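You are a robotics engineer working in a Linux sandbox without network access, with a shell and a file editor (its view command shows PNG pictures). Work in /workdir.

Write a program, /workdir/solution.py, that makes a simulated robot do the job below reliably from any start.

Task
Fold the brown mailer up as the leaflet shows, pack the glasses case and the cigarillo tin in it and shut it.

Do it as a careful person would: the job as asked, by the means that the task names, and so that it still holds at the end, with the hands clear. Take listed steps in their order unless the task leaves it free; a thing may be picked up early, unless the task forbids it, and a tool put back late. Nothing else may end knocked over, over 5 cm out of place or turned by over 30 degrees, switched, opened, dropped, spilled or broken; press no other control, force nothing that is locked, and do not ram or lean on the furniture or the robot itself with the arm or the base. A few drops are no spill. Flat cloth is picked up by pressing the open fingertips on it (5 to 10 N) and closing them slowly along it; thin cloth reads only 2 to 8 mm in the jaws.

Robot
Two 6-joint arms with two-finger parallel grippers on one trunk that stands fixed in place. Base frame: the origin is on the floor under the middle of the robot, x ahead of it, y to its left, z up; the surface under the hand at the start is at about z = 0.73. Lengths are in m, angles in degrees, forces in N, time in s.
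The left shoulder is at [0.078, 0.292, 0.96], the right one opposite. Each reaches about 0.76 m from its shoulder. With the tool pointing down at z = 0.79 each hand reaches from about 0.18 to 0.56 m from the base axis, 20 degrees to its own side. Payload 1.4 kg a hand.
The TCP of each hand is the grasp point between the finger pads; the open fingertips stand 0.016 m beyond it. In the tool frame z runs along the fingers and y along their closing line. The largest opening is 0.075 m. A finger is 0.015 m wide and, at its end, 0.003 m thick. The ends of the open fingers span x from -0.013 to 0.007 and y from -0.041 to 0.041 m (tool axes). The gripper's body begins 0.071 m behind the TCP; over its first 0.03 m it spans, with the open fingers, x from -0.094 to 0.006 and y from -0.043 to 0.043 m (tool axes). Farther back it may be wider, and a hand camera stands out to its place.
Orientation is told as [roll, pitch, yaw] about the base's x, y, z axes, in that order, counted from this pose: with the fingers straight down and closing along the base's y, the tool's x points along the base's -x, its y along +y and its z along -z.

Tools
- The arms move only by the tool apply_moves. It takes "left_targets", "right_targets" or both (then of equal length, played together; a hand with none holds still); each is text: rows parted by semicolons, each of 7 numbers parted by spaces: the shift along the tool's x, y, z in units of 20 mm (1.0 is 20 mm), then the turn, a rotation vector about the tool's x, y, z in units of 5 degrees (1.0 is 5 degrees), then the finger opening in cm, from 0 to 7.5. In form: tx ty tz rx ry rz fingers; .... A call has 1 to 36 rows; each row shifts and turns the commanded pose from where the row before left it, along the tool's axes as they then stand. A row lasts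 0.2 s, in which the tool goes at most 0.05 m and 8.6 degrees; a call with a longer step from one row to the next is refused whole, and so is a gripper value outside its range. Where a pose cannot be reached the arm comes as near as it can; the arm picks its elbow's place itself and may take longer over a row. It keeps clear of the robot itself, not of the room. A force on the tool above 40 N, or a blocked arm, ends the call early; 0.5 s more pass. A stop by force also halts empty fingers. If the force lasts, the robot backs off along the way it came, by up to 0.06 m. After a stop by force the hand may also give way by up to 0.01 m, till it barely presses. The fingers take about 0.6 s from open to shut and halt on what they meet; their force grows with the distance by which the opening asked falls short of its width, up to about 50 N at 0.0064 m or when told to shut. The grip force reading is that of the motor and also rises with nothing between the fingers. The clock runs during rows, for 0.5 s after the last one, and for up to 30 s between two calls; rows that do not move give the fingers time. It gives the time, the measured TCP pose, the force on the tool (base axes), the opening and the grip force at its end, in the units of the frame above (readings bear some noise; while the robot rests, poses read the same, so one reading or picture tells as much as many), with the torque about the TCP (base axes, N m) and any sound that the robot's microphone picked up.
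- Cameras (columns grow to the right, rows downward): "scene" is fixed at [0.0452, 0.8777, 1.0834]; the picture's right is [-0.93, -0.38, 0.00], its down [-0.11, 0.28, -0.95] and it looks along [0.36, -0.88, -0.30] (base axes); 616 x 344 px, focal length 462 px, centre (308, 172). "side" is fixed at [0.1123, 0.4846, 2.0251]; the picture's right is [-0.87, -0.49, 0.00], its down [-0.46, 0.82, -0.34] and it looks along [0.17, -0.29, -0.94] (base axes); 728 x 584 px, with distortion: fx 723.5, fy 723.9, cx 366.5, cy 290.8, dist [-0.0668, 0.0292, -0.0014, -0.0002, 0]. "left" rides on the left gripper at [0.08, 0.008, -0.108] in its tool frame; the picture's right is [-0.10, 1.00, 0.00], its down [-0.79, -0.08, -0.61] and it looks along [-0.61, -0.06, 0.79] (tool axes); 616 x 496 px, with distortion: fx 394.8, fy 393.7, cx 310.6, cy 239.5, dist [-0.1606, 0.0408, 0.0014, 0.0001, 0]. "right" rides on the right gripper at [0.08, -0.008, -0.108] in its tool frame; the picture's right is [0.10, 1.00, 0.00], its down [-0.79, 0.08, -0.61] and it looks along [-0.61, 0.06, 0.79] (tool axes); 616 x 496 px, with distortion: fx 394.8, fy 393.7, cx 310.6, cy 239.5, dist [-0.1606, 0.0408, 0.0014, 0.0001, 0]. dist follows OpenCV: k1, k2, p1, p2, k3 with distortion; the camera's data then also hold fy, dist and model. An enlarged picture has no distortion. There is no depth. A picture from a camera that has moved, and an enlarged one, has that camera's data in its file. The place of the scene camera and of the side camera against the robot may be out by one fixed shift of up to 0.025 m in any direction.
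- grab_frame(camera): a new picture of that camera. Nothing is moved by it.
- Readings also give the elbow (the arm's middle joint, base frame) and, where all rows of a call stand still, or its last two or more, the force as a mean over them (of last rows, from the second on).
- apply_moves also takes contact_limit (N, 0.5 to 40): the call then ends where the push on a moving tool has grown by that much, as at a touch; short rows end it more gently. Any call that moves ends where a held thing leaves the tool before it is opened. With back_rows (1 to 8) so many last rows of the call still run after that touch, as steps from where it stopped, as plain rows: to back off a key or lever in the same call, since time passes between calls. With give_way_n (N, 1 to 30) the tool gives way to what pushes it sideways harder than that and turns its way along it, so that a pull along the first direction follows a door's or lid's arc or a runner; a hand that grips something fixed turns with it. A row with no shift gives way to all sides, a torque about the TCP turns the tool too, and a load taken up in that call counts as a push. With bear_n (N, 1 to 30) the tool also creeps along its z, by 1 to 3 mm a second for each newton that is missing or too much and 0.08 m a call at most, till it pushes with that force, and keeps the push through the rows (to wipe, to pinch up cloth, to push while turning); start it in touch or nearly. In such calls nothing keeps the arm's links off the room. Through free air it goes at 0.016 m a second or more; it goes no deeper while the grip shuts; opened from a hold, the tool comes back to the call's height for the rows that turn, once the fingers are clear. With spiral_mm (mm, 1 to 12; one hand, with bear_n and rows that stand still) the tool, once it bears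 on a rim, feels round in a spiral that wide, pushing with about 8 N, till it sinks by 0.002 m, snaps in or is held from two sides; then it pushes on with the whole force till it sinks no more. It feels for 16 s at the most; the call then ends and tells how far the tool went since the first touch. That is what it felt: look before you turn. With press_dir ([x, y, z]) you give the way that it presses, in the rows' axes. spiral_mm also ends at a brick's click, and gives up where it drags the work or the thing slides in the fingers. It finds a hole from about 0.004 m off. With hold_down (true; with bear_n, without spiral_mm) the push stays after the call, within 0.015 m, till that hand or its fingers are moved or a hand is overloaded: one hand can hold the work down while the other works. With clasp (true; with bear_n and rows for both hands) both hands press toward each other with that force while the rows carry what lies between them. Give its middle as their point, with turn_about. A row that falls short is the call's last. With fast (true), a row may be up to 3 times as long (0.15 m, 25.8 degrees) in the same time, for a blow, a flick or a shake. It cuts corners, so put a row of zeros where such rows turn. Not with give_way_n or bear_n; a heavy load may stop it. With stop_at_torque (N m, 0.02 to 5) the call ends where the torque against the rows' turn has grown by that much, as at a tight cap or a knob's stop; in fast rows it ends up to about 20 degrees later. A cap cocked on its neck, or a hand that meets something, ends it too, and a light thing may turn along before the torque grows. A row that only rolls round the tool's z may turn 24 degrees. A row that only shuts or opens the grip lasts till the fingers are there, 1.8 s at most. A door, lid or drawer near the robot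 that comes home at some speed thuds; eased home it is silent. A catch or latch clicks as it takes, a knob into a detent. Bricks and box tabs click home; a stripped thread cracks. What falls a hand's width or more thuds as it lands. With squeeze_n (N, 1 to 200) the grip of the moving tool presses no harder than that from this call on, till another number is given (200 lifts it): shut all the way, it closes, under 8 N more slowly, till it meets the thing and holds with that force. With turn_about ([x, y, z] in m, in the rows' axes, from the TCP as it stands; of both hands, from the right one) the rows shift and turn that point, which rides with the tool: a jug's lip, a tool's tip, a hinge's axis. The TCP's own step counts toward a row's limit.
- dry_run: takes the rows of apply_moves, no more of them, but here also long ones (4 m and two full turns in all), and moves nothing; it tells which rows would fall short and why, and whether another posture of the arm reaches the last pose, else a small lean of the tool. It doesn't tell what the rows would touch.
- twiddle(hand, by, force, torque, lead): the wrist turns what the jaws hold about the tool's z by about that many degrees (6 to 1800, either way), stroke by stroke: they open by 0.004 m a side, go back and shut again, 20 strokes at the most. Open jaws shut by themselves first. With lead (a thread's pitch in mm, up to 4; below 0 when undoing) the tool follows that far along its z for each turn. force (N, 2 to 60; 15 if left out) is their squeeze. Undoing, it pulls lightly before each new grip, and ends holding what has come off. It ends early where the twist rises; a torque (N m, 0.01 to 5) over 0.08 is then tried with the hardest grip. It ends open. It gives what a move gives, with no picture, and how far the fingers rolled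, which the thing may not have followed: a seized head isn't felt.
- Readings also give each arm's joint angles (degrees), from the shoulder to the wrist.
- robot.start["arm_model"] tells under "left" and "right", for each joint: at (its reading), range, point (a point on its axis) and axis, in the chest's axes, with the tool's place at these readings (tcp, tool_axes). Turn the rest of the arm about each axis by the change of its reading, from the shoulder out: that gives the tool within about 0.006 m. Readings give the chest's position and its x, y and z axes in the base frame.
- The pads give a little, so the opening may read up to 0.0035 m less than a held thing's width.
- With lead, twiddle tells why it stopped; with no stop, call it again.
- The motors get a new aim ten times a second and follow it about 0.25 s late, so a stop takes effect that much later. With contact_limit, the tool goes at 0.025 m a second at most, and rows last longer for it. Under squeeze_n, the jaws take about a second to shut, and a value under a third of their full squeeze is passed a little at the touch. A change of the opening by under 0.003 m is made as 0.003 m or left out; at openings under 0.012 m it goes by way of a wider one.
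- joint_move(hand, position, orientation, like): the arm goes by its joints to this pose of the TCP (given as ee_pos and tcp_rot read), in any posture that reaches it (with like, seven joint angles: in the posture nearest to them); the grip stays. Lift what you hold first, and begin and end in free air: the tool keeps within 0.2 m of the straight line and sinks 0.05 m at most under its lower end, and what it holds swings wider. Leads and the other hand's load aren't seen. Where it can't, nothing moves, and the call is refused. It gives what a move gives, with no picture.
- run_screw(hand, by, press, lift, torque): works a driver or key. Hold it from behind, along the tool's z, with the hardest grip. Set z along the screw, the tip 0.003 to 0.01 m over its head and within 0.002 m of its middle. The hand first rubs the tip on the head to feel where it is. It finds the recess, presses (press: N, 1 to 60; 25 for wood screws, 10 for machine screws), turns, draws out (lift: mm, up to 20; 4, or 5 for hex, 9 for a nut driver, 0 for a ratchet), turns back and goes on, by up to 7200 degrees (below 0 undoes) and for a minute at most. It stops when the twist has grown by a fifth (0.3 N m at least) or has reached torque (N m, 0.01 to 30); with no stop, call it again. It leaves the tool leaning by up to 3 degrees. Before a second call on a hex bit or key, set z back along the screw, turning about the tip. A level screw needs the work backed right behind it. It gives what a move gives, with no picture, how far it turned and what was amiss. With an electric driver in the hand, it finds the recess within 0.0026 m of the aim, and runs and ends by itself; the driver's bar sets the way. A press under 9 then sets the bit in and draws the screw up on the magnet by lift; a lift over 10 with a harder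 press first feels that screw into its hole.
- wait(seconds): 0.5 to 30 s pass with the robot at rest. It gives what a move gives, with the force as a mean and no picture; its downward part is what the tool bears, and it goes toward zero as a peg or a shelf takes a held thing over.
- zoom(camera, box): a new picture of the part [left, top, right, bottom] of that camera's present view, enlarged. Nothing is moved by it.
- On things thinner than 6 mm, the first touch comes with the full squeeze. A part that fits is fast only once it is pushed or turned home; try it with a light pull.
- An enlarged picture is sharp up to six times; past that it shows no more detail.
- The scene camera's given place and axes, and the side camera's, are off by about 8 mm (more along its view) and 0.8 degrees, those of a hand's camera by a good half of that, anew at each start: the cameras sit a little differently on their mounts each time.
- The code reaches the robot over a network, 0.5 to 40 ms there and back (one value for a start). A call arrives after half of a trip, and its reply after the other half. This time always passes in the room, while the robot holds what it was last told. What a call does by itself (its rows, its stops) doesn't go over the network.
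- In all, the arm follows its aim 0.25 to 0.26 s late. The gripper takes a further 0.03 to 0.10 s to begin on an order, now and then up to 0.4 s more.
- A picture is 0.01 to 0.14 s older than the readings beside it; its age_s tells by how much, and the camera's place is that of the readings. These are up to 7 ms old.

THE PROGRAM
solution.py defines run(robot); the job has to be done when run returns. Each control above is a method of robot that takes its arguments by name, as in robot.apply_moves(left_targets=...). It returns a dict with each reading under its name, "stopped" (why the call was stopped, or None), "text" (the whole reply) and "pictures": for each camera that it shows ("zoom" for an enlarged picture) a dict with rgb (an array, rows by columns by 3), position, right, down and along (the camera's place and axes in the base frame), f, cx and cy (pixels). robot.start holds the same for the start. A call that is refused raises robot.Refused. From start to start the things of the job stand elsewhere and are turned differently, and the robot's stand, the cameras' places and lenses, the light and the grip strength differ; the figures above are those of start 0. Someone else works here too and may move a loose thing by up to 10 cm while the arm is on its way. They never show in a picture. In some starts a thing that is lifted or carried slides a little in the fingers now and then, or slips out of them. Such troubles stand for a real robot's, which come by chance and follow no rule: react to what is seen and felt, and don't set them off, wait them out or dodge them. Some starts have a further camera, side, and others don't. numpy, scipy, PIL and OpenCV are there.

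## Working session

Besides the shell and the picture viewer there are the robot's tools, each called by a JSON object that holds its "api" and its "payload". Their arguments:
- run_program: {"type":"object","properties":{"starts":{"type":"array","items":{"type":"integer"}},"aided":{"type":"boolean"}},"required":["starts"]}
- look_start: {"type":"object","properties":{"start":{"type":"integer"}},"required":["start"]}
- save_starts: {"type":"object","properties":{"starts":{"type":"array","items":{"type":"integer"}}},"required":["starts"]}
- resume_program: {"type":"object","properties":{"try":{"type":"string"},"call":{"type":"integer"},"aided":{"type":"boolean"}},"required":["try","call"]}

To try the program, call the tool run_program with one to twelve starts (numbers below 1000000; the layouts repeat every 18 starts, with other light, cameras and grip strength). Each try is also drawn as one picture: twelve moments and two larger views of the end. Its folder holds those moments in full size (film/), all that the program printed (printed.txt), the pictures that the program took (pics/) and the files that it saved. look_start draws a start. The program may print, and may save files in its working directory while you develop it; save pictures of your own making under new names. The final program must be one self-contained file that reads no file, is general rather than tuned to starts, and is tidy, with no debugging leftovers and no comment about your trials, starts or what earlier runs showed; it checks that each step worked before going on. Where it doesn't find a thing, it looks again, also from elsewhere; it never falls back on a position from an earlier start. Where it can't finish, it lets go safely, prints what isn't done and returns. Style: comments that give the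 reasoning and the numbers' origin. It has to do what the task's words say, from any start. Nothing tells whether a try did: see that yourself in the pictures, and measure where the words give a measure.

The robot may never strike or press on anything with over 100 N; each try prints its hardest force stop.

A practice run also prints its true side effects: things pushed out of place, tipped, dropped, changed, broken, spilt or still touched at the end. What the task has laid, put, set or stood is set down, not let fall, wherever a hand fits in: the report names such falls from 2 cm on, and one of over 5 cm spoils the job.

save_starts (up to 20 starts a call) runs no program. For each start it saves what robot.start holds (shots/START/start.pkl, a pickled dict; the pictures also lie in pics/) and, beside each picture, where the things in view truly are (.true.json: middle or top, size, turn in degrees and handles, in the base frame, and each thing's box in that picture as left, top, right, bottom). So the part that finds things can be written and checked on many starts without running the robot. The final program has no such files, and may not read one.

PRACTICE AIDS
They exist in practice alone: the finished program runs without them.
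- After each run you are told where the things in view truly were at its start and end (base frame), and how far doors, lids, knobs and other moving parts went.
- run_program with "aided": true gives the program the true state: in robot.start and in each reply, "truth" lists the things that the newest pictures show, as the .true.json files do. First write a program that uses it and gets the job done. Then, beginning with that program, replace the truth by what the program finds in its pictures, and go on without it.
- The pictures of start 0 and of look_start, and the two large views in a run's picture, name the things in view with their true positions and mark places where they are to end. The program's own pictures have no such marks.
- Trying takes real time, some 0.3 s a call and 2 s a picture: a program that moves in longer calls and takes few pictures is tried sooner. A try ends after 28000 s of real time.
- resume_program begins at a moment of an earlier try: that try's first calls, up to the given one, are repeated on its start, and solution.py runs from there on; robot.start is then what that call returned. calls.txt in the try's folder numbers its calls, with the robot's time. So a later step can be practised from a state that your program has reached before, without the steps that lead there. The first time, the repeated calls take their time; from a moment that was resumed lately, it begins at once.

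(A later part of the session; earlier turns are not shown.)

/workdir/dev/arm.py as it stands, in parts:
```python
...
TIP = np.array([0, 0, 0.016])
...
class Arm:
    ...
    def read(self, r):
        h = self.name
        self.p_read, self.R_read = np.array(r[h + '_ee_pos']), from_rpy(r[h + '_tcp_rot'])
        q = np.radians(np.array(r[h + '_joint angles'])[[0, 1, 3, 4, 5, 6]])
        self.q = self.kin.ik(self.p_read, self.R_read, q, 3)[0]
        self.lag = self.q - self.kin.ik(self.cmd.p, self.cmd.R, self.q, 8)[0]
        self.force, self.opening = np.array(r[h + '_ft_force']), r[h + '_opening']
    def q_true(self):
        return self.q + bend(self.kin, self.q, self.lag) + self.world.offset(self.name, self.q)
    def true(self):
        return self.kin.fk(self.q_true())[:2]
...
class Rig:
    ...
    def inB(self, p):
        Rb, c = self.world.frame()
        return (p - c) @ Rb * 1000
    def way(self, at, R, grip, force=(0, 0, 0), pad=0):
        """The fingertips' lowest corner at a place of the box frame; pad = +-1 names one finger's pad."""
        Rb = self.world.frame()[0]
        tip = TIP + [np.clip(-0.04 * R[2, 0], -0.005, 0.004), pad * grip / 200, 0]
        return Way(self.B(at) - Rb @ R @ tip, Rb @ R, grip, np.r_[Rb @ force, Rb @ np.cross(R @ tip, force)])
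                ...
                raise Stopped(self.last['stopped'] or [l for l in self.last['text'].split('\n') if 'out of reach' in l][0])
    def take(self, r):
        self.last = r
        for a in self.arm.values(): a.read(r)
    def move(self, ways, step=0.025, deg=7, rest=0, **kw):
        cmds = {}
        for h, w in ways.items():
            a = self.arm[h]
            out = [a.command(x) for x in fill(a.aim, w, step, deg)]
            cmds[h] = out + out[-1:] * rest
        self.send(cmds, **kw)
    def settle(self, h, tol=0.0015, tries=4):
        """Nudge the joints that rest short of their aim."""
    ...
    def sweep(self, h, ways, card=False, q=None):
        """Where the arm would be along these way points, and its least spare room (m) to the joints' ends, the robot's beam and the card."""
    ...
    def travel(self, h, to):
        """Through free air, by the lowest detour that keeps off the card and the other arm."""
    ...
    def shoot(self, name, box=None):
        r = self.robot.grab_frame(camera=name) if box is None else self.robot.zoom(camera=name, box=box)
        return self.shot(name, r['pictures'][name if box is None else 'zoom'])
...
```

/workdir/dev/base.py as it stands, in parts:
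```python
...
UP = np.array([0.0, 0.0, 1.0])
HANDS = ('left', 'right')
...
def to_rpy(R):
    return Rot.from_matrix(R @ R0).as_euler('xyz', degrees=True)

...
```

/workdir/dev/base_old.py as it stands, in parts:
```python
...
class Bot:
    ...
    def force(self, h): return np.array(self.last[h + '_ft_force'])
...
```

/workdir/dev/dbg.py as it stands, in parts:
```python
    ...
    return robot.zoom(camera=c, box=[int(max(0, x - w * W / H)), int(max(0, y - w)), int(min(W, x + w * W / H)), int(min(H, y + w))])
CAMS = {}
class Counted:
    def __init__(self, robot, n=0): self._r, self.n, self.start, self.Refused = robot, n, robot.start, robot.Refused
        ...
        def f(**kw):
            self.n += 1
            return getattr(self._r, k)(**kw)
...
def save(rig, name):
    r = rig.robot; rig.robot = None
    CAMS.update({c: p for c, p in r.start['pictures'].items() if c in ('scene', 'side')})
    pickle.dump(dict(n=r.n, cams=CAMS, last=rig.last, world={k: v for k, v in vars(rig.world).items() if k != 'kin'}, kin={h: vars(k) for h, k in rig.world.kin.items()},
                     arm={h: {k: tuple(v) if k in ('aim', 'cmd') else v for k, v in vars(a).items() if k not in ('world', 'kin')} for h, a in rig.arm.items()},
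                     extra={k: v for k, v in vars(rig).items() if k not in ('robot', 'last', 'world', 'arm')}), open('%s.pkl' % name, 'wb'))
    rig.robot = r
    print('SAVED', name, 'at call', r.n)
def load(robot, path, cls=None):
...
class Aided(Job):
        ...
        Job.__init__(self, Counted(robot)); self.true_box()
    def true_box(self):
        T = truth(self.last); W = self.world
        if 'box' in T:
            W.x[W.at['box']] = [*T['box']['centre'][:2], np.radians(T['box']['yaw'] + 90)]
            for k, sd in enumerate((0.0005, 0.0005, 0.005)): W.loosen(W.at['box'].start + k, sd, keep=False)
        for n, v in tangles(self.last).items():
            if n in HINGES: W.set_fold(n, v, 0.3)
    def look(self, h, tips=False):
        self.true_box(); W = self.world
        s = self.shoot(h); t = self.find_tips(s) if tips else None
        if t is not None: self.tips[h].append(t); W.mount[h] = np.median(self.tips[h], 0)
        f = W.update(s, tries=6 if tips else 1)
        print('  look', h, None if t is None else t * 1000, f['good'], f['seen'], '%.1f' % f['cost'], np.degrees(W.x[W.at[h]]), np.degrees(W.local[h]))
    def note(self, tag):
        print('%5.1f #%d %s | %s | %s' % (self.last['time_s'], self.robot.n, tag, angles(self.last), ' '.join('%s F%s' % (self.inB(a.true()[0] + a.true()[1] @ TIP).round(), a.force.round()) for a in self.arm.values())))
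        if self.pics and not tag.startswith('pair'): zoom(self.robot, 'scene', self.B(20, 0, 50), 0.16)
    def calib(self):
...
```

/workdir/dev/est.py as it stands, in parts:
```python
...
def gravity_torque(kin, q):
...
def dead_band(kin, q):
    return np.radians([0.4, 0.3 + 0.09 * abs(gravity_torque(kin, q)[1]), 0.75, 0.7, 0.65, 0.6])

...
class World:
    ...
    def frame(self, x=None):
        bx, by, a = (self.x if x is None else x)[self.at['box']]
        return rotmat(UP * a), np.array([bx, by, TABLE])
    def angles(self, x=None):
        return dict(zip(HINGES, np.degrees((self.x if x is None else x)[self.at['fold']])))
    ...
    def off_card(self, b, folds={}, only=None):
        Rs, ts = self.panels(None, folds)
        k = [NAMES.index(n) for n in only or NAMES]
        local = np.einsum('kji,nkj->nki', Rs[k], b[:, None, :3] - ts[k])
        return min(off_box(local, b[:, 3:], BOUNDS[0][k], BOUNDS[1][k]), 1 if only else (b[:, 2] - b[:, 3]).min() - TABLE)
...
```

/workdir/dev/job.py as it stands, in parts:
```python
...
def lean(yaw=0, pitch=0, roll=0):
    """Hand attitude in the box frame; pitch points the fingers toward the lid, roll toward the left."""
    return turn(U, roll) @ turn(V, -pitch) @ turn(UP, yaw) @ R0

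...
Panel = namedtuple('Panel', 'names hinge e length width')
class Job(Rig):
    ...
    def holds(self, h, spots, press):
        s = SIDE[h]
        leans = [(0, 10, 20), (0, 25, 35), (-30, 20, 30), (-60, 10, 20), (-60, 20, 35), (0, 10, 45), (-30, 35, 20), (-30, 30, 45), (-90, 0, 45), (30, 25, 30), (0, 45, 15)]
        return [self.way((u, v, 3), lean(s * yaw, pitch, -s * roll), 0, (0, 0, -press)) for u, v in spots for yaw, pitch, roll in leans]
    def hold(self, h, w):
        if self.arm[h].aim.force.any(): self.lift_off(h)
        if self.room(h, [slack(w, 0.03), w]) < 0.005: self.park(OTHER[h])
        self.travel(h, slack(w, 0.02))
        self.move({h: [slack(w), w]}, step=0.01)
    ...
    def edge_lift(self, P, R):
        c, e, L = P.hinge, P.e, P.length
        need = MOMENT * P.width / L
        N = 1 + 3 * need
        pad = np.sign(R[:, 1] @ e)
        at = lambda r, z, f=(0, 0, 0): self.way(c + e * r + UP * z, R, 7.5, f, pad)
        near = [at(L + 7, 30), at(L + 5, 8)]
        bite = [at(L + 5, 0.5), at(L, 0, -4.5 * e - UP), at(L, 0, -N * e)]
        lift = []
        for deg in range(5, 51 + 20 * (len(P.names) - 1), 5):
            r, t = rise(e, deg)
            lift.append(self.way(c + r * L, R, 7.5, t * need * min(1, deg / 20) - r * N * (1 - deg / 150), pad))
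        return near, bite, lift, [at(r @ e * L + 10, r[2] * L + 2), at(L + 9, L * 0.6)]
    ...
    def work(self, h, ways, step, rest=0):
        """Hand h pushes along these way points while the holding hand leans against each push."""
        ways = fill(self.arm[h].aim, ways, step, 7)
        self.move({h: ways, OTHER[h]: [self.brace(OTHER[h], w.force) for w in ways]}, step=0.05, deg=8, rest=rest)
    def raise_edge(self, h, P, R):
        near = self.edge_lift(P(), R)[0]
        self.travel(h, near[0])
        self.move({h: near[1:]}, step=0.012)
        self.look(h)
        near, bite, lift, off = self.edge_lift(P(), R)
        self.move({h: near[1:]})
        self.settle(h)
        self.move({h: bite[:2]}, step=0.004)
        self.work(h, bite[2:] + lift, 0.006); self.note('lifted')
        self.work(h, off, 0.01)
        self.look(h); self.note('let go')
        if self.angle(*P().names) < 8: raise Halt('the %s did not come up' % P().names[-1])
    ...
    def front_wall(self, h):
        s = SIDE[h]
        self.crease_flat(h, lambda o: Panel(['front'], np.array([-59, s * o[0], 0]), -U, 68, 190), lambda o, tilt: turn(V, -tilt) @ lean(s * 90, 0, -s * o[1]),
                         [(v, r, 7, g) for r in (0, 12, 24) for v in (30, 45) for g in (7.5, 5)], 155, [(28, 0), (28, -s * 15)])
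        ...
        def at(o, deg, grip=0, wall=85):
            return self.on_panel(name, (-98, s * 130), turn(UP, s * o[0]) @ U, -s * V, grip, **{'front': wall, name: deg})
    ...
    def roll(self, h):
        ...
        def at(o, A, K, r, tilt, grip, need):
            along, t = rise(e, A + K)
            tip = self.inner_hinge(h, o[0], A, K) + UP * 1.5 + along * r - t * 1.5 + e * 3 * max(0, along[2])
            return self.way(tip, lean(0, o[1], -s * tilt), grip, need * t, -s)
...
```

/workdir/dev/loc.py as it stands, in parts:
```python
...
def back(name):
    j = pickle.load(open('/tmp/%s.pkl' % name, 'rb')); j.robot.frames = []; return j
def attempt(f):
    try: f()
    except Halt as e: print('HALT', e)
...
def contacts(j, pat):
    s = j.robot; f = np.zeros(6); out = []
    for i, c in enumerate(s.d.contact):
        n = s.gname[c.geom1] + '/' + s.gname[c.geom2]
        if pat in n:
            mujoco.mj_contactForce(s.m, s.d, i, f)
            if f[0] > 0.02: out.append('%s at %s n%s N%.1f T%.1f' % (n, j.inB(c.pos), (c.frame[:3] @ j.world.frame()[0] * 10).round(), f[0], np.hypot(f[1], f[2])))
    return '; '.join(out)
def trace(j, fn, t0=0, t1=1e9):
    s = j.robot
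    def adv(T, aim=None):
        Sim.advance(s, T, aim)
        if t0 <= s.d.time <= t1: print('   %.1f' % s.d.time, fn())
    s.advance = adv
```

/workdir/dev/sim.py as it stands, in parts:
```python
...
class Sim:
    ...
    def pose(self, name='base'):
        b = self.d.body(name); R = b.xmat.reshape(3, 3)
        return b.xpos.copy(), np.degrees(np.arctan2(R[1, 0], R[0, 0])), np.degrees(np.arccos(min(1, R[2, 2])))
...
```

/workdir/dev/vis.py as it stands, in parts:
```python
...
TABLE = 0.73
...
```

```bash
cd /workdir && cat > /tmp/t3.py <<'E'
exec(open('/workdir/dev/loc.py').read())
j=back('a2'); s=j.robot
trace(j, lambda: 'front=%.1f x=%.1f '%(s.angles()['front'],s.pose()[0][0]*1000)+contacts(j,'left_')+' || '+contacts(j,'right_'), 62.5, 71)
attempt(lambda: j.front_wall('left'))
E
python3 /tmp/t3.py | cut -c1-250 | sed 's/  */ /g'
```

```text
 44.6 pair 0.016 (30, 24, 7, 5) hold [ 32. -15. 4.] [20. -9. -3.] | bearL=88 | box 385 141 -3.0 t0 | 
 59.6 lifted | front=45 bearL=88 | box 385 141 -3.1 t0 | base/Rfm0:23.9 front/Lfp0:11.6
 61.3 let go | front=18 bearL=88 | box 385 141 -3.0 t0 | base/Rfm0:24.1 front/Lfp0:7.2
 62.6 front=17.6 x=385.3 || base/right_fm0 at [ 24.1 -16.7 3. ] n[-0. -0. 10.] N17.4 T0.3
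 62.8 front=17.6 x=385.3 || base/right_fm0 at [ 24.1 -16.7 3. ] n[-0. 0. 10.] N17.0 T0.5
 63.0 front=17.5 x=385.3 front/left_fp0 at [-124.3 22.3 20.5] n[-10. -0. -1.] N2.5 T1.6 || base/right_fm0 at [ 24.1 -16.7 3. ] n[-0. -0. 10.] N17.5 T0.5
 63.2 front=18.2 x=385.3 front/left_fp0 at [-124.1 22.3 21.3] n[-10. -0. -1.] N3.1 T1.7 || base/right_fm0 at [ 24.1 -16.7 3. ] n[-0. -0. 10.] N17.7 T0.9
 63.4 front=19.9 x=385.3 front/left_fp0 at [-123.4 22.2 23.2] n[-10. 0. -1.] N3.9 T2.0 || base/right_fm0 at [ 24.1 -16.7 3. ] n[-0. -0. 10.] N22.6 T2.7
 63.6 front=22.8 x=385.3 front/left_fp0 at [-122.2 22.2 26.4] n[-10. 0. -1.] N4.7 T2.2 || base/right_fm0 at [ 24.1 -16.7 3. ] n[ 0. -0. 10.] N20.9 T2.3
 63.8 front=25.8 x=385.3 front/left_fp0 at [-120.9 22.2 29.7] n[-10. 0. -1.] N5.4 T2.5 || base/right_fm0 at [ 24.1 -16.7 3. ] n[-0. -0. 10.] N20.0 T2.3
 64.0 front=28.8 x=385.3 front/left_fp0 at [-119.3 22.2 32.9] n[-10. 0. -1.] N6.0 T2.8 || base/right_fm0 at [ 24.1 -16.7 3. ] n[-0. -0. 10.] N19.2 T2.3
 64.2 front=31.8 x=385.3 front/left_fp0 at [-117.5 22.2 36. ] n[-10. 0. -1.] N6.6 T3.2 || base/right_fm0 at [ 24.1 -16.7 3. ] n[-0. -0. 10.] N18.6 T2.4
 64.4 front=33.7 x=385.3 front/left_fp0 at [-116.3 21.7 38. ] n[-10. 0. -1.] N6.5 T3.0 || base/right_fm0 at [ 24.1 -16.8 3. ] n[-0. -0. 10.] N22.8 T3.5
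 64.6 front=36.4 x=385.3 front/left_fp0 at [-114.5 21.7 40.6] n[-10. 0. -1.] N6.3 T2.9 || base/right_fm0 at [ 24.1 -16.8 3. ] n[-0. -0. 10.] N21.1 T2.9
 64.8 front=39.1 x=385.3 front/left_fp0 at [-112.7 21.7 43.2] n[-10. 0. -1.] N6.2 T2.4 || base/right_fm0 at [ 24.1 -16.7 3. ] n[ 0. -0. 10.] N19.8 T2.4
 65.0 front=41.6 x=385.3 front/left_fp0 at [-110.7 21.7 45.5] n[-10. 0. -1.] N6.1 T2.2 || base/right_fm0 at [ 24. -16.7 3. ] n[ 0. -0. 10.] N18.9 T2.1
 65.2 front=44.1 x=385.3 front/left_fp0 at [-108.8 21.6 47.7] n[-10. 0. -1.] N6.0 T1.9 || base/right_fm0 at [ 24. -16.7 3. ] n[ 0. -0. 10.] N18.3 T1.9
 65.4 front=46.6 x=385.3 front/left_fp0 at [-106.7 21.6 49.8] n[-10. 0. -1.] N5.9 T1.7 || base/right_fm0 at [ 24. -16.7 3. ] n[ 0. -0. 10.] N18.3 T1.8
 65.6 front=49.2 x=385.3 front/left_fp0 at [-104.5 21.6 52. ] n[-10. 0. -1.] N5.8 T1.9 || base/right_fm0 at [ 24. -16.7 3. ] n[ 0. -0. 10.] N18.3 T1.7
 65.8 front=51.9 x=385.4 front/left_fp0 at [-102. 21.6 54.1] n[-10. 0. -1.] N5.7 T2.1 || base/right_fm0 at [ 24. -16.7 3. ] n[ 0. -0. 10.] N18.3 T1.7
 66.0 front=54.7 x=385.4 front/left_fp0 at [-99.4 21.6 56.1] n[-10. 0. -1.] N5.6 T2.6 || base/right_fm0 at [ 24. -16.7 3. ] n[ 0. -0. 10.] N18.2 T1.6
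 66.2 front=57.8 x=385.4 front/left_fp0 at [-96.4 21.6 58.2] n[-10. 0. -1.] N5.5 T3.0 || base/right_fm0 at [ 24. -16.7 3. ] n[-0. -0. 10.] N18.3 T1.6
 66.4 front=61.4 x=385.4 front/left_fp0 at [-92.8 21.6 60.5] n[-10. 0. -1.] N5.4 T3.6 || base/right_fm0 at [ 24. -16.7 3. ] n[-0. -0. 10.] N18.3 T1.5
 66.6 front=66.0 x=385.4 front/left_fp0 at [-88. 21.6 63. ] n[-10. 0. -1.] N5.0 T3.5 || base/right_fm0 at [ 24. -16.7 3. ] n[ 0. -0. 10.] N18.1 T1.4
 66.8 front=72.3 x=385.4 front/left_fp0 at [-81.1 21.6 65.8] n[-10. 0. -1.] N4.2 T2.9 || base/right_fm0 at [ 24. -16.7 3. ] n[ 0. -0. 10.] N18.2 T1.4
 67.0 front=78.1 x=385.4 front/left_fp0 at [-74.4 21.6 67.7] n[-10. -0. -1.] N1.9 T1.4; front/left_fp0 at [-74.4 55. 67.7] n[-10. -0. -1.] N1.9 T1.4 || base/right_fm0 at [ 24. -16.7 3. ] n[ 0. -0. 10.] N18.2 T1.4
 67.2 front=82.4 x=385.6 front/left_fp0 at [-67.8 30.3 58.9] n[-10. 0. -1.] N4.4 T3.1 || base/right_fm0 at [ 24. -16.8 2.9] n[ 0. -0. 10.] N22.8 T3.1
 67.4 front=82.1 x=387.1 front/left_fp0 at [-67.4 21.1 68.6] n[-10. 0. -1.] N3.9 T2.8 || base/right_fm0 at [ 23.9 -17.9 2.8] n[ 0. -0. 10.] N53.4 T11.9
 67.6 front=83.8 x=388.6 front/left_fp0 at [-62.9 29.9 60.1] n[-10. 0. -1.] N4.7 T3.3 || base/right_fm0 at [ 23.9 -18.7 2.8] n[ 0. -0. 10.] N53.3 T11.9
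 67.8 front=88.2 x=390.0 front/left_fp0 at [-57.3 29.6 60.7] n[-10. 0. -0.] N4.5 T3.2 || base/right_fm0 at [ 23.9 -19.5 2.9] n[ 0. -0. 10.] N22.8 T3.4
 68.0 front=92.5 x=391.1 || base/right_fm0 at [ 23.9 -20.3 2.9] n[-0. -0. 10.] N24.5 T4.0
 68.2 front=97.0 x=392.1 front/left_fp0 at [-45.5 29.2 59.9] n[-10. 0. 1.] N4.8 T3.4 || base/right_fm0 at [ 23.9 -21.2 2.8] n[ 0. -0. 10.] N16.0 T2.3
 68.4 front=103.9 x=392.6 front/left_fp0 at [-38.7 29. 58.5] n[-10. 0. 2.] N4.6 T3.2 || base/right_fm0 at [ 24. -21.8 2.9] n[ 0. -0. 10.] N24.1 T4.0
 68.6 front=108.6 x=393.0 front/left_fp0 at [-33.1 28.9 56.8] n[-9. 0. 3.] N4.9 T3.4 || base/right_fm0 at [ 24.2 -22.5 2.8] n[ 0. -0. 10.] N12.8 T2.7
 68.8 front=114.4 x=393.6 front/left_fp0 at [-27.1 28.8 54.6] n[-9. 0. 4.] N4.9 T3.4 || base/right_fm0 at [ 24.3 -23. 2.8] n[ 0. 0. 10.] N27.6 T5.0
 69.0 front=120.7 x=394.2 front/left_fp0 at [-20.6 28.7 51.8] n[-9. 0. 5.] N4.8 T3.1 || base/right_fm0 at [ 24.3 -23.6 2.8] n[ 0. 0. 10.] N42.6 T7.5
 69.2 front=127.5 x=394.8 front/left_fp0 at [-14. 28.6 48. ] n[-8. 0. 6.] N4.1 T2.1 || base/right_fm0 at [ 24.4 -24.1 2.9] n[ 0. 0. 10.] N33.0 T5.9
 69.4 front=133.4 x=395.3 || base/right_fm0 at [ 24.5 -24.7 2.9] n[ 0. 0. 10.] N25.4 T4.5
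 69.6 front=137.3 x=396.2 front/left_fp0 at [-5.6 28.5 42.1] n[-7. 0. 7.] N8.0 T3.6 || base/right_fm0 at [ 24.7 -25.9 2.9] n[ 0. 0. 10.] N24.6 T4.4
 69.8 front=139.0 x=397.5 front/left_fp0 at [-3. 28.4 40.1] n[-7. 0. 8.] N10.4 T7.3 || base/right_fm0 at [ 24.8 -27.2 2.6] n[ 0. 0. 10.] N44.3 T8.9
 70.3 front=139.4 x=400.7 front/left_fp0 at [ 0.1 28.3 39.2] n[-7. 0. 8.] N9.7 T6.8 || base/right_fm0 at [ 25.2 -30.2 2.6] n[ 0. 0. 10.] N70.1 T14.5
 70.5 front=140.5 x=401.8 front/left_fp0 at [ 1.3 28.2 38.8] n[-6. 0. 8.] N8.7 T4.7 || base/right_fm0 at [ 25.4 -31. 2.9] n[ 0. 0. 10.] N25.8 T5.3
 70.7 front=139.1 x=403.1 front/left_fp0 at [ 1.7 28.2 39. ] n[-7. 0. 8.] N9.6 T6.7 || base/right_fm0 at [ 25.5 -32. 2.7] n[ 0. 0. 10.] N32.6 T7.0
 70.9 front=139.8 x=404.2 front/left_fp0 at [ 2.5 28.2 38.7] n[-6. 0. 8.] N8.4 T4.9 || base/right_fm0 at [ 25.6 -32.6 2.9] n[ 0. 0. 10.] N26.1 T5.5
 73.2 over | front=132 fearL=-3 bearL=88 fearR=-3 | box 416 138 -5.5 t0 | base/Rfm0:71.9 front/Lfp0:10.0 fearR/outerR:3.6 fearL/outerL:3.5
 75.7 rest | front=79 bearL=88 | box 417 138 -5.5 t0 | base/Rfm0:29.7 front/Lfp0:6.0 front/Rfm2:8.1 fearL/outerL:0.1 fearR/outerR:0.1
```

```bash
cd /workdir/dev && cat >> dbg.py <<'E'
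def play(j, steps, first=0, last=99):
    import traceback
    try:
        for k, (f, *a) in list(enumerate(steps))[first:last]:
            print('--', k, f, a[0] if a else ''); getattr(j, f)(*a); save(j, 's%d' % (k + 1))
    except Exception as e:
        print('HALT', repr(e), traceback.format_exc()[-400:] if not isinstance(e, Halt) else ''); j.note('halt')
L_, R_ = HANDS
E
cat > e22.py <<'E'
STEPS=[('back_ear',L_),('drag',L_,np.array([0.385,0.14,np.radians(-3)])),('front_wall',L_),('front_ear',L_),('back_ear',R_),('front_ear',R_),('side_up',R_),('back_wall',L_),('roll',R_),('let_go',L_),('side_up',L_),('roll',L_)]
def run(robot):
    j = load(robot, '/workdir/runs/018_start2/calib.pkl'); j.pics = True
    play(j, STEPS, 0, 10)
E
python3 - <<'E'
s=open('/workdir/dev/dbg.py').read()
s=s.replace("if self.pics and not tag.startswith('pair')","if self.pics and tag[:4] not in ('pair', 'best', 'let ', 'lift')")
s=s.replace("""        print('  look', h, None if t is None else t * 1000, f['good'], f['seen'], '%.1f' % f['cost'], np.degrees(W.x[W.at[h]]), np.degrees(W.local[h]))""","""        if tips: print('  look', h, None if t is None else t * 1000, f['good'], f['seen'], '%.1f' % f['cost'], np.degrees(W.x[W.at[h]]), np.degrees(W.local[h]))
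        self.true_box()""")
open('/workdir/dev/dbg.py','w').write(s)
E
./mk.sh base.py vis.py body.py est.py arm.py job.py dbg.py e22.py
```

```text
(no output)
```

{"api": "resume_program", "payload": {"try": "018_start2", "call": 15, "aided": true}}

```text
start 2: the program ran to its end; ended at 147 s after 82 calls; force stops 0; side effects: parcel is still touched; picture: runs/030_start2/film.png
truly, at the start (base frame, m): brown mailer middle [0.346, 0.14, 0.731], turned -106.0 degrees; glasses case middle [0.405, -0.208, 0.748], turned -117.0 degrees; brown mailer inside top [0.35, 0.138, 0.733], turned -106.0 degrees; cigarillo tin middle [0.483, -0.248, 0.747], turned -117.0 degrees; brown mailer left outer wall middle [0.383, 0.267, 0.731], turned to -0.0 degrees (shut 90.0, open 0.0); brown mailer front wall middle [0.257, 0.165, 0.731], turned to 0.0 degrees (shut 90.0, open 0.0); brown mailer left front ear middle [0.291, 0.281, 0.731], turned to -0.0 degrees (shut 90.0, open 0.0); brown mailer back wall middle [0.435, 0.114, 0.731], turned to -0.0 degrees (shut 90.0, open 0.0); brown mailer left wall top middle [0.393, 0.303, 0.731], turned to 0.0 degrees (shut 90.0, open 0.0); brown mailer left back ear middle [0.468, 0.231, 0.731], turned to 0.0 degrees (shut 90.0, open 0.0); brown mailer left inner wall middle [0.403, 0.338, 0.731], turned to 0.0 degrees (shut 90.0, open 0.0); brown mailer right outer wall middle [0.309, 0.012, 0.731], turned to -0.0 degrees (shut 90.0, open 0.0); brown mailer right front ear middle [0.224, 0.048, 0.731], turned to -0.0 degrees (shut 90.0, open 0.0); brown mailer right back ear middle [0.4, -0.002, 0.731], turned to 0.0 degrees (shut 90.0, open 0.0); brown mailer lid middle [0.523, 0.088, 0.731], turned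 to -0.0 degrees (shut 90.0, open 0.0); brown mailer left lid wing middle [0.554, 0.196, 0.731], turned to 0.0 degrees (shut 90.0, open 0.0)
truly, at the end (base frame, m): brown mailer middle [0.38, 0.142, 0.731], turned -94.0 degrees; glasses case middle [0.405, -0.208, 0.748], turned -117.0 degrees; brown mailer inside top [0.384, 0.141, 0.733], turned -94.0 degrees; cigarillo tin middle [0.483, -0.248, 0.747], turned -117.0 degrees; brown mailer right back ear middle [0.463, 0.014, 0.731], turned to 0.0 degrees (shut 90.0, open 0.0); brown mailer back wall middle [0.473, 0.135, 0.731], turned to -0.0 degrees (shut 90.0, open 0.0); brown mailer left back ear middle [0.477, 0.232, 0.758], turned to 86.5 degrees (shut 90.0, open 0.0); brown mailer right outer wall middle [0.371, 0.009, 0.731], turned to 0.0 degrees (shut 90.0, open 0.0); brown mailer front wall middle [0.316, 0.146, 0.765], turned to 81.5 degrees (shut 90.0, open 0.0); brown mailer left front ear middle [0.348, 0.242, 0.768], turned to 82.3 degrees (shut 90.0, open 0.0); brown mailer right wall top middle [0.369, -0.028, 0.731], turned to -0.0 degrees (shut 90.0, open 0.0); brown mailer left outer wall middle [0.388, 0.274, 0.732], turned to 0.0 degrees (shut 90.0, open 0.0); brown mailer right lid wing middle [0.557, 0.017, 0.732], turned to 0.0 degrees (shut 90.0, open 0.0); brown mailer right inner wall middle [0.366, -0.065, 0.731], turned to -0.0 degrees (shut 90.0, open 0.0); brown mailer left wall top middle [0.391, 0.311, 0.732], turned to -0.0 degrees (shut 90.0, open 0.0); brown mailer right front ear middle [0.305, 0.025, 0.763], turned to -7.6 degrees (shut 90.0, open 0.0)
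truly, parts that move: brown mailer left outer wall turns from 90 (shut) to 0 (open) degrees: -0 at the start, -0 to -0 on the way, 0 at the end; brown mailer front wall turns from 90 (shut) to 0 (open) degrees: 0 at the start, 0 to 144.9 on the way, 81.5 at the end; brown mailer left front ear turns from 90 (shut) to 0 (open) degrees: -0 at the start, -22.6 to 148.5 on the way, 82.3 at the end; brown mailer back wall turns from 90 (shut) to 0 (open) degrees: -0 at the start, -0.5 to -0 on the way, -0 at the end; brown mailer left wall top turns from 90 (shut) to 0 (open) degrees: 0 at the start, 0 to 0 on the way, -0 at the end; brown mailer left back ear turns from 90 (shut) to 0 (open) degrees: 0 at the start, 0 to 153.3 on the way, 86.5 at the end; brown mailer left inner wall turns from 90 (shut) to 0 (open) degrees: 0 at the start, 0 to 0 on the way, -0 at the end; brown mailer right outer wall turns from 90 (shut) to 0 (open) degrees: -0 at the start, -0 to -0 on the way, 0 at the end
s1 at call 35
-- 1 drag left
 63.0 #37 best 0.064 0 | bearL=86 box [0.346, 0.14, 0.731] -16.0 t0 | [87. 84. 85.] F[ 1. -2. -1.] [  65. -384.  222.] F[-1. -0. -1.]
 74.4 #49 free | bearL=87 box [0.38, 0.141, 0.732] -4.0 t0 | [99. 92. 76.] F[-0. -1. -1.] [ -54. -395.  224.] F[-0. -1. -1.]
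SAVED s2 at call 50
-- 2 front_wall left
 74.4 #50 pair 0.016 (30, 24, 7, 5) hold [ 32. -15.   4.] [20. -9. -3.] | bearL=87 box [0.38, 0.141, 0.732] -4.0 t0 | [99. 92. 76.] F[-0. -1. -1.] [ -54. -395.  224.] F[-0. -1. -1.]
 92.1 #62 lifted | front=41 bearL=86 box [0.38, 0.141, 0.731] -4.0 t0 | [-72.  25.  53.] F[-8.  1. -1.] [ 26. -16.   3.] F[ 3. -2. 21.]
 93.9 #64 let go | front=16 bearL=86 box [0.38, 0.141, 0.731] -4.0 t0 | [-105.   26.   45.] F[ 2. -1. -1.] [ 28. -15.   4.] F[ 1. -1. 21.]
105.9 #67 over | front=145 fearL=-23 bearL=86 fearR=-23 box [0.38, 0.141, 0.731] -4.0 t0 | [12. 19. 40.] F[-5.  3. 10.] [ 28. -15.   4.] F[ 1. -2. 21.]
108.5 #70 rest | front=82 fearL=-8 fearR=-8 bearL=86 box [0.38, 0.141, 0.731] -4.0 t0 | [-38.  22. 104.] F[ 0.  0. -2.] [ 28. -15.   4.] F[-1. -3. 20.]
SAVED s3 at call 71
-- 3 front_ear left
108.5 #71 best 0.018 (15, 0) | front=82 fearL=-8 fearR=-8 bearL=86 box [0.38, 0.141, 0.731] -4.0 t0 | [-38.  22. 104.] F[ 0.  0. -2.] [ 28. -15.   4.] F[-1. -3. 20.]
111.5 #74 astride | fearL=-8 front=82 fearR=-8 bearL=86 box [0.38, 0.141, 0.731] -4.0 t0 | [-71. 132.  37.] F[0. 2. 1.] [ 28. -15.   4.] F[ 0. -2. 22.]
121.4 #77 over | fearL=148 front=82 fearR=-8 bearL=86 box [0.38, 0.142, 0.731] -4.0 t0 | [-45.  59.  41.] F[ 3. -0. -4.] [ 28. -15.   4.] F[-2. -2. 21.]
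126.3 #81 rest | fearL=82 front=82 fearR=-8 bearL=86 box [0.38, 0.142, 0.731] -4.0 t0 | [-20.  94.  97.] F[ 0.  0. -1.] [ 28. -16.   4.] F[-0. -2. 22.]
SAVED s4 at call 82
-- 4 back_ear right
126.3 #82 pair 0.016 (88, 12, 10, 3) hold [34. 20.  4.] [-20.  -9.   3.] | fearL=82 front=82 fearR=-8 bearL=86 box [0.38, 0.142, 0.731] -4.0 t0 | [-20.  94.  97.] F[ 0.  0. -1.] [ 28. -16.   4.] F[-0. -2. 22.]
145.2 #94 lifted | bearL=86 front=82 fearL=82 fearR=-8 box [0.38, 0.142, 0.731] -4.0 t0 | [32. 18.  3.] F[-1.  2. 19.] [ 92. -68.  49.] F[-4. -3.  1.]
146.8 #96 let go | bearL=86 front=82 fearL=82 fearR=-8 box [0.38, 0.142, 0.731] -4.0 t0 | [32. 19.  4.] F[-1.  0. 19.] [  88. -125.   30.] F[ 4.  3. -1.]
HALT Halt('the bearR did not come up') 
146.8 #96 halt | bearL=86 front=82 fearL=82 fearR=-8 box [0.38, 0.142, 0.731] -4.0 t0 | [32. 19.  4.] F[-1.  0. 19.] [  88. -125.   30.] F[ 4.  3. -1.]
```

```bash
cd /workdir
ls runs/030_start2 runs/030_start2/pics | head -60; cat runs/030_start2/calls.txt | tail -18 | cut -c1-150; cat dev/sheet.py
```

```text
runs/030_start2:
calls.txt
film
film.png
pics
printed.txt
s1.pkl
s2.pkl
s3.pkl
s4.pkl
solution.py

runs/030_start2/pics:
028_left.json
028_left.png
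037_left.json
037_left.png
043_zoom.json
043_zoom.png
045_left.json
045_left.png
046_zoom.json
046_zoom.png
051_left.json
051_left.png
063_left.json
063_left.png
064_zoom.json
064_zoom.png
071_left.json
071_left.png
082_left.json
082_left.png
087_zoom.json
087_zoom.png
090_left.json
090_left.png
091_zoom.json
091_zoom.png
093_left.json
093_left.png
095_zoom.json
095_zoom.png
100_zoom.json
100_zoom.png
103_left.json
103_left.png
104_zoom.json
104_zoom.png
113_right.json
113_right.png
121_right.json
121_right.png
122_zoom.json
122_zoom.png
80 126.3 s apply_moves
81 126.3 s grab_frame
82 126.3 s zoom
83 128.8 s apply_moves
84 131.5 s apply_moves
85 132.9 s apply_moves
86 135.3 s apply_moves
87 138.1 s apply_moves
88 139.0 s apply_moves
89 139.0 s grab_frame
90 139.7 s apply_moves
91 140.4 s apply_moves
92 141.2 s apply_moves
93 142.5 s apply_moves
94 145.2 s apply_moves
95 146.8 s apply_moves
96 146.8 s grab_frame
97 146.8 s zoom
import sys,glob,cv2,numpy as np
# usage: sheet.py runprefix cols width pattern [slice]
d=sorted(glob.glob('/workdir/runs/%s*'%sys.argv[1]))[-1]
cols=int(sys.argv[2]); w=int(sys.argv[3])
fs=[f for f in sorted(glob.glob(d+'/'+(sys.argv[4] if len(sys.argv)>4 else 'pics/*.png'))) if '/000_' not in f]
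if len(sys.argv)>5: fs=eval('fs[%s]'%sys.argv[5])
ims=[]
for f in fs:
    im=cv2.imread(f); im=cv2.resize(im,(w,int(im.shape[0]*w/im.shape[1])),interpolation=cv2.INTER_AREA)
    im=(255*(im/255.)**0.75).astype(np.uint8)
    cv2.putText(im,f.split('/')[-1][:-4],(3,14),0,0.5,(0,0,255),1); ims.append(im)
rows=[]
for i in range(0,len(ims),cols):
    r=ims[i:i+cols]; h=max(x.shape[0] for x in r)
    r=[np.pad(x,((0,h-x.shape[0]),(0,0),(0,0))) for x in r]+[np.zeros((h,w,3),np.uint8)]*(cols-len(r))
    rows.append(np.hstack(r))
cv2.imwrite('/workdir/pics/a.png',np.vstack(rows)); print(d,len(fs))
```

View /workdir/runs/030_start2/film.png

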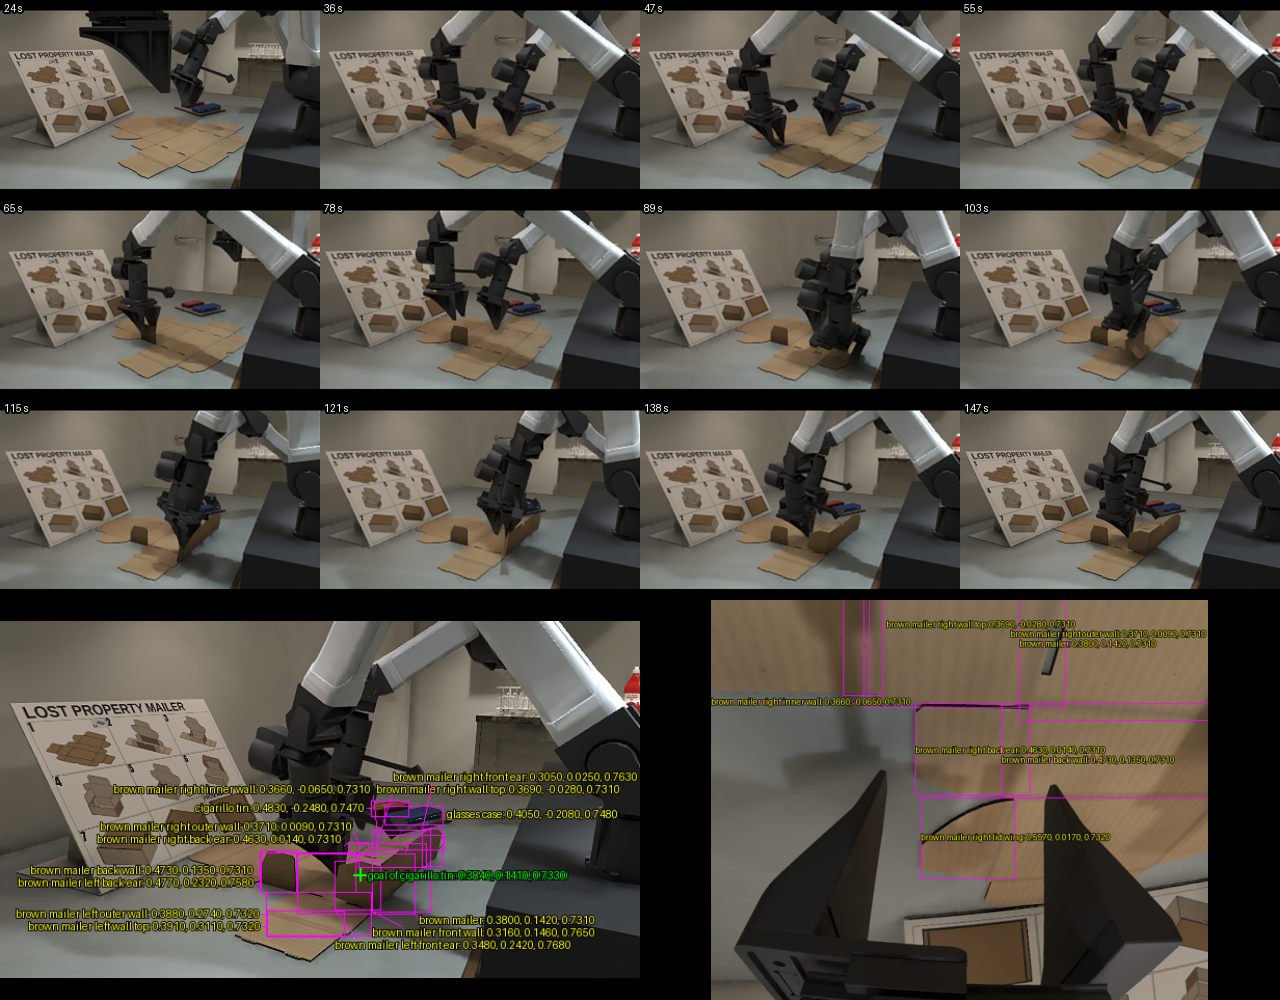

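```bash
cd /workdir/dev && cat >> dbg.py <<'E'
def show(j, h, tag, pad=0):
    a = j.arm[h]; p, Rt = a.true(); tip = TIP + [0, pad * a.opening / 2, 0]
    print('%5.1f #%d' % (j.last['time_s'], j.robot.n), tag, angles(j.last), 'pad', j.inB(p + Rt @ tip), 'aim', j.inB(a.aim.p + a.aim.R @ tip), 'lag', np.degrees(a.lag), 'F', a.force @ j.world.frame()[0])
E
cat > e23.py <<'E'
def run(robot):
    j = load(robot, '/workdir/runs/030_start2/s4.pkl'); h = 'right'; s = -1
    j.hold('left', j.way((30, 20, 3), lean(0, 10, -20), 0, (0, 0, -16)))
    P = Panel(['bearR'], np.array([88, s * 95, 0]), s * V, 54.3, 62); R = lean(0, 12, -s * 7); pad = np.sign(R[:, 1] @ P.e)
    near = j.edge_lift(P, R)[0]
    j.travel(h, near[0]); j.move({h: near[1:]}, step=0.012); show(j, h, 'near', pad)
    j.look(h); show(j, h, 'looked', pad); print(np.degrees(j.world.x[j.world.at[h]]), np.degrees(j.world.local[h]), np.degrees(j.arm[h].q))
    near, bite, lift, off = j.edge_lift(P, R)
    j.move({h: near[1:]}); j.settle(h); show(j, h, 'settled', pad); save(j, 'near')
    j.move({h: bite[:1]}, step=0.004); show(j, h, 'land', pad); j.shoot(h)
    j.move({h: bite[1:2]}, step=0.004); show(j, h, 'touch', pad); j.shoot(h)
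    j.work(h, bite[2:], 0.006); show(j, h, 'push', pad)
    for k in range(0, 6, 2):
        j.work(h, lift[k:k + 2], 0.006); show(j, h, 'lift', pad); j.shoot(h)
E
./mk.sh base.py vis.py body.py est.py arm.py job.py dbg.py e23.py
```

```text
(no output)
```

{"api": "resume_program", "payload": {"try": "030_start2", "call": 82, "aided": true}}

```text
start 2: the program ran to its end; ended at 147 s after 22 calls; force stops 0; side effects: parcel is still touched; parcel right back ear is still touched; picture: runs/031_start2/film.png
truly, at the start (base frame, m): brown mailer middle [0.346, 0.14, 0.731], turned -106.0 degrees; glasses case middle [0.405, -0.208, 0.748], turned -117.0 degrees; brown mailer inside top [0.35, 0.138, 0.733], turned -106.0 degrees; cigarillo tin middle [0.483, -0.248, 0.747], turned -117.0 degrees; brown mailer left outer wall middle [0.383, 0.267, 0.731], turned to -0.0 degrees (shut 90.0, open 0.0); brown mailer front wall middle [0.257, 0.165, 0.731], turned to 0.0 degrees (shut 90.0, open 0.0); brown mailer left front ear middle [0.291, 0.281, 0.731], turned to -0.0 degrees (shut 90.0, open 0.0); brown mailer back wall middle [0.435, 0.114, 0.731], turned to -0.0 degrees (shut 90.0, open 0.0); brown mailer left wall top middle [0.393, 0.303, 0.731], turned to 0.0 degrees (shut 90.0, open 0.0); brown mailer left back ear middle [0.468, 0.231, 0.731], turned to 0.0 degrees (shut 90.0, open 0.0); brown mailer left inner wall middle [0.403, 0.338, 0.731], turned to 0.0 degrees (shut 90.0, open 0.0); brown mailer right outer wall middle [0.309, 0.012, 0.731], turned to -0.0 degrees (shut 90.0, open 0.0); brown mailer right front ear middle [0.224, 0.048, 0.731], turned to -0.0 degrees (shut 90.0, open 0.0); brown mailer right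 back ear middle [0.4, -0.002, 0.731], turned to 0.0 degrees (shut 90.0, open 0.0); brown mailer lid middle [0.523, 0.088, 0.731], turned to -0.0 degrees (shut 90.0, open 0.0); brown mailer left lid wing middle [0.554, 0.196, 0.731], turned to 0.0 degrees (shut 90.0, open 0.0)
truly, at the end (base frame, m): brown mailer middle [0.38, 0.142, 0.731], turned -94.0 degrees; glasses case middle [0.405, -0.208, 0.748], turned -117.0 degrees; cigarillo tin middle [0.483, -0.248, 0.747], turned -117.0 degrees; brown mailer right back ear middle [0.463, 0.016, 0.74], turned to 19.0 degrees (shut 90.0, open 0.0); brown mailer back wall middle [0.473, 0.135, 0.731], turned to -0.0 degrees (shut 90.0, open 0.0); brown mailer left back ear middle [0.477, 0.232, 0.758], turned to 86.5 degrees (shut 90.0, open 0.0); brown mailer front wall middle [0.316, 0.146, 0.765], turned to 81.5 degrees (shut 90.0, open 0.0); brown mailer left front ear middle [0.348, 0.242, 0.768], turned to 82.3 degrees (shut 90.0, open 0.0); brown mailer right outer wall middle [0.371, 0.009, 0.731], turned to 0.0 degrees (shut 90.0, open 0.0); brown mailer right lid wing middle [0.557, 0.017, 0.732], turned to 0.0 degrees (shut 90.0, open 0.0); brown mailer left outer wall middle [0.388, 0.274, 0.732], turned to 0.0 degrees (shut 90.0, open 0.0); brown mailer right wall top middle [0.369, -0.028, 0.732], turned to -0.0 degrees (shut 90.0, open 0.0); brown mailer right inner wall middle [0.366, -0.065, 0.732], turned to -0.0 degrees (shut 90.0, open 0.0); brown mailer left wall top middle [0.391, 0.311, 0.732], turned to -0.0 degrees (shut 90.0, open 0.0); brown mailer lid middle [0.564, 0.13, 0.732], turned to 0.1 degrees (shut 90.0, open 0.0); brown mailer right front ear middle [0.305, 0.025, 0.763], turned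 to -7.6 degrees (shut 90.0, open 0.0)
truly, parts that move: brown mailer left outer wall turns from 90 (shut) to 0 (open) degrees: -0 at the start, -0 to -0 on the way, 0 at the end; brown mailer front wall turns from 90 (shut) to 0 (open) degrees: 0 at the start, 0 to 144.9 on the way, 81.5 at the end; brown mailer left front ear turns from 90 (shut) to 0 (open) degrees: -0 at the start, -22.6 to 148.5 on the way, 82.3 at the end; brown mailer back wall turns from 90 (shut) to 0 (open) degrees: -0 at the start, -0.5 to -0 on the way, -0 at the end; brown mailer left wall top turns from 90 (shut) to 0 (open) degrees: 0 at the start, 0 to 0 on the way, -0 at the end; brown mailer left back ear turns from 90 (shut) to 0 (open) degrees: 0 at the start, 0 to 153.3 on the way, 86.5 at the end; brown mailer left inner wall turns from 90 (shut) to 0 (open) degrees: 0 at the start, 0 to 0 on the way, -0 at the end; brown mailer right outer wall turns from 90 (shut) to 0 (open) degrees: -0 at the start, -0 to -0 on the way, 0 at the end
138.8 #88 near bearL=86 front=82 fearL=82 fearR=-8 box [0.38, 0.142, 0.731] -4.0 t0 pad [  90.  -158.1    7.2] aim [  91.9 -154.4    8.8] lag [-0.5 -1.4 -0.2  0.8 -0.7 -0.8] F [-0.8  0.1  1. ]
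138.8 #89 looked bearL=86 front=82 fearL=82 fearR=-8 box [0.38, 0.142, 0.731] -4.0 t0 pad [  90.5 -158.     7.5] aim [  91.9 -154.4    8.8] lag [-0.5 -1.4 -0.2  0.8 -0.7 -0.8] F [-0.8  0.1  1. ]
[-0.2  0.7 -0.9  0.4 -0.4 -1.7  0.   0.1  1.1  1. ] [-0.1 -0.  -0.  -0.   0.   0.2] [36.2 59.6 65.5 41.2 93.  42.2]
141.7 #93 settled bearL=86 front=82 fearL=82 fearR=-8 box [0.38, 0.142, 0.731] -4.0 t0 pad [  92.5 -154.4    8.4] aim [  91.9 -154.4    8.8] lag [ 0.3 -1.6  1.3 -1.3 -0.6 -0.4] F [-4.1 -2.7  1.9]
SAVED near at call 93
142.6 #94 land bearL=86 front=82 fearL=82 box [0.38, 0.142, 0.731] -4.0 t0 pad [  94.9 -152.7    5.6] aim [  91.9 -154.4    1.3] lag [ 0.3 -1.8  0.3  0.3 -0.3 -0.2] F [-0.6 -1.   1.5]
143.5 #96 touch bearL=86 front=82 fearL=82 box [0.38, 0.142, 0.731] -4.0 t0 pad [  93.9 -147.7    1.5] aim [  91.9 -149.4    0.8] lag [-1.6 -1.5  1.9  2.7  3.1 -1.6] F [-3.4 -8.   2.3]
144.3 #98 push bearL=86 front=82 fearL=82 box [0.38, 0.142, 0.731] -4.0 t0 pad [  93.8 -147.9    1.4] aim [  91.9 -149.4    0.8] lag [-1.8 -0.9  2.   3.7  3.8 -1.8] F [-3.3 -8.2  0.6]
145.2 #99 lift bearR=5 bearL=86 front=82 fearL=82 box [0.38, 0.142, 0.731] -4.0 t0 pad [  93.6 -148.1    5. ] aim [  91.9 -148.5   10.3] lag [-1.8  2.5  1.3  3.5  3.5 -1.8] F [ 1.  -6.6 -1.9]
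146.1 #101 lift bearR=10 bearL=86 front=82 fearL=82 box [0.38, 0.142, 0.731] -4.0 t0 pad [  93.8 -147.4   10.4] aim [  91.9 -146.1   19.4] lag [-1.9  2.4  2.1  2.5  3.3 -2. ] F [ 0.9 -5.3 -0.5]
147.1 #103 lift bearR=19 bearL=86 front=82 fearL=82 box [0.38, 0.142, 0.731] -4.0 t0 pad [  93.8 -145.7   18.3] aim [  91.9 -142.1   28. ] lag [-1.9  1.9  2.   2.3  3.2 -2.1] F [ 0.2 -5.5 -0.8]
```

```bash
cd /workdir && python3 - <<'E'
s=open('dev/job.py').read()
s=s.replace("""        near = [at(L + 7, 30), at(L + 5, 8)]
        bite = [at(L + 5, 0.5), at(L, 0, -4.5 * e - UP), at(L, 0, -N * e)]""","""        near = [at(L + 7, 30), at(L + 6, 8)]
        bite = [at(L + 6, 0, -3 * UP), at(L, 0, -4.5 * e - 1.5 * UP), at(L, 0, -N * e)]""")
s=s.replace("""        self.move({h: bite[:2]}, step=0.004)
""","""        self.move({h: bite[:1]}, step=0.004)
        self.move({h: bite[1:2]}, step=0.003)
""")
open('dev/job.py','w').write(s)
s=open('dev/dbg.py').read()
s=s.replace("""    def true_box(self):""","""    def take(self, r):
        old = {h: a.q.copy() for h, a in self.arm.items()}
        Job.take(self, r)
        for h, a in self.arm.items():
            LOG.append((h, r['time_s'], old[h], a.q.copy(), a.lag.copy(), a.play.copy(), a.aim.force.copy(), a.q_aim - a.q_true(), gravity_torque(a.kin, a.q)))
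    def true_box(self):""")
s=s.replace("CAMS = {}\n","CAMS = {}; LOG = []\n")
s=s.replace("""; j.note('halt')
""","""; j.note('halt')
    pickle.dump(LOG, open('log.pkl', 'wb'))
""")
open('dev/dbg.py','w').write(s)
E
cat > /tmp/t3.py <<'E'
exec(open('/workdir/dev/loc.py').read())
j=back('a10'); s=j.robot
k=j.arm['right'].kin; print(gravity_torque(k,np.radians([36.2,59.6,65.5,41.2,93.,42.2])), np.degrees(dead_band(k,np.radians([36.2,59.6,65.5,41.2,93.,42.2]))))
h='left'; sg=1
for w in j.holds('right',[(10,-30),(10,-55)],16):
    b=j.sweep('right',[w]); print(j.inB(w.p+w.R@TIP).round(), to_rpy(j.world.frame()[0].T@w.R).round(), '%.3f'%b.spare, b.true is not None and '%.3f'%j.world.off_card(b.true[b.true[:,2]>TABLE+0.03]))
E
python3 /tmp/t3.py
```

```text
[ 0.  10.7  4.6  0.3 -0.   0. ] [0.4 1.3 0.8 0.7 0.7 0.6]
[ 14. -30.   4.] [20. -9. -3.] 0.088 -0.018
[ 14. -31.   4.] [ 38. -20. -15.] 0.059 -0.014
[ 13. -29.   5.] [ 19. -30.  19.] 0.078 -0.011
[ 12. -27.   5.] [  2. -22.  58.] 0.072 0.000
[ 12. -28.   6.] [  3. -40.  52.] 0.100 -0.006
[ 14. -30.   3.] [45. -7. -7.] 0.091 -0.016
[ 13. -29.   6.] [  2. -40.  23.] 0.060 -0.001
[ 13. -30.   6.] [ 35. -41.   4.] 0.065 -0.012
[ 10. -27.   6.] [  0. -45.  90.] 0.104 -0.008
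[ 12. -32.   3.] [ 38.  -4. -38.] 0.065 -0.014
[ 13. -31.   6.] [ 21. -43. -15.] 0.056 -0.004
[ 14. -55.   4.] [20. -9. -3.] 0.098 -0.019
[ 14. -56.   4.] [ 38. -20. -15.] 0.056 -0.012
[ 13. -54.   5.] [ 19. -30.  19.] 0.075 -0.013
[ 12. -52.   5.] [  2. -22.  58.] 0.092 -0.001
[ 12. -53.   6.] [  3. -40.  52.] 0.096 -0.012
[ 14. -55.   3.] [45. -7. -7.] 0.089 -0.017
[ 13. -54.   6.] [  2. -40.  23.] 0.055 -0.008
[ 13. -55.   6.] [ 35. -41.   4.] 0.060 -0.014
[ 10. -52.   6.] [  0. -45.  90.] 0.110 -0.014
[ 12. -57.   3.] [ 38.  -4. -38.] 0.069 -0.014
[ 13. -56.   6.] [ 21. -43. -15.] 0.050 -0.009
```

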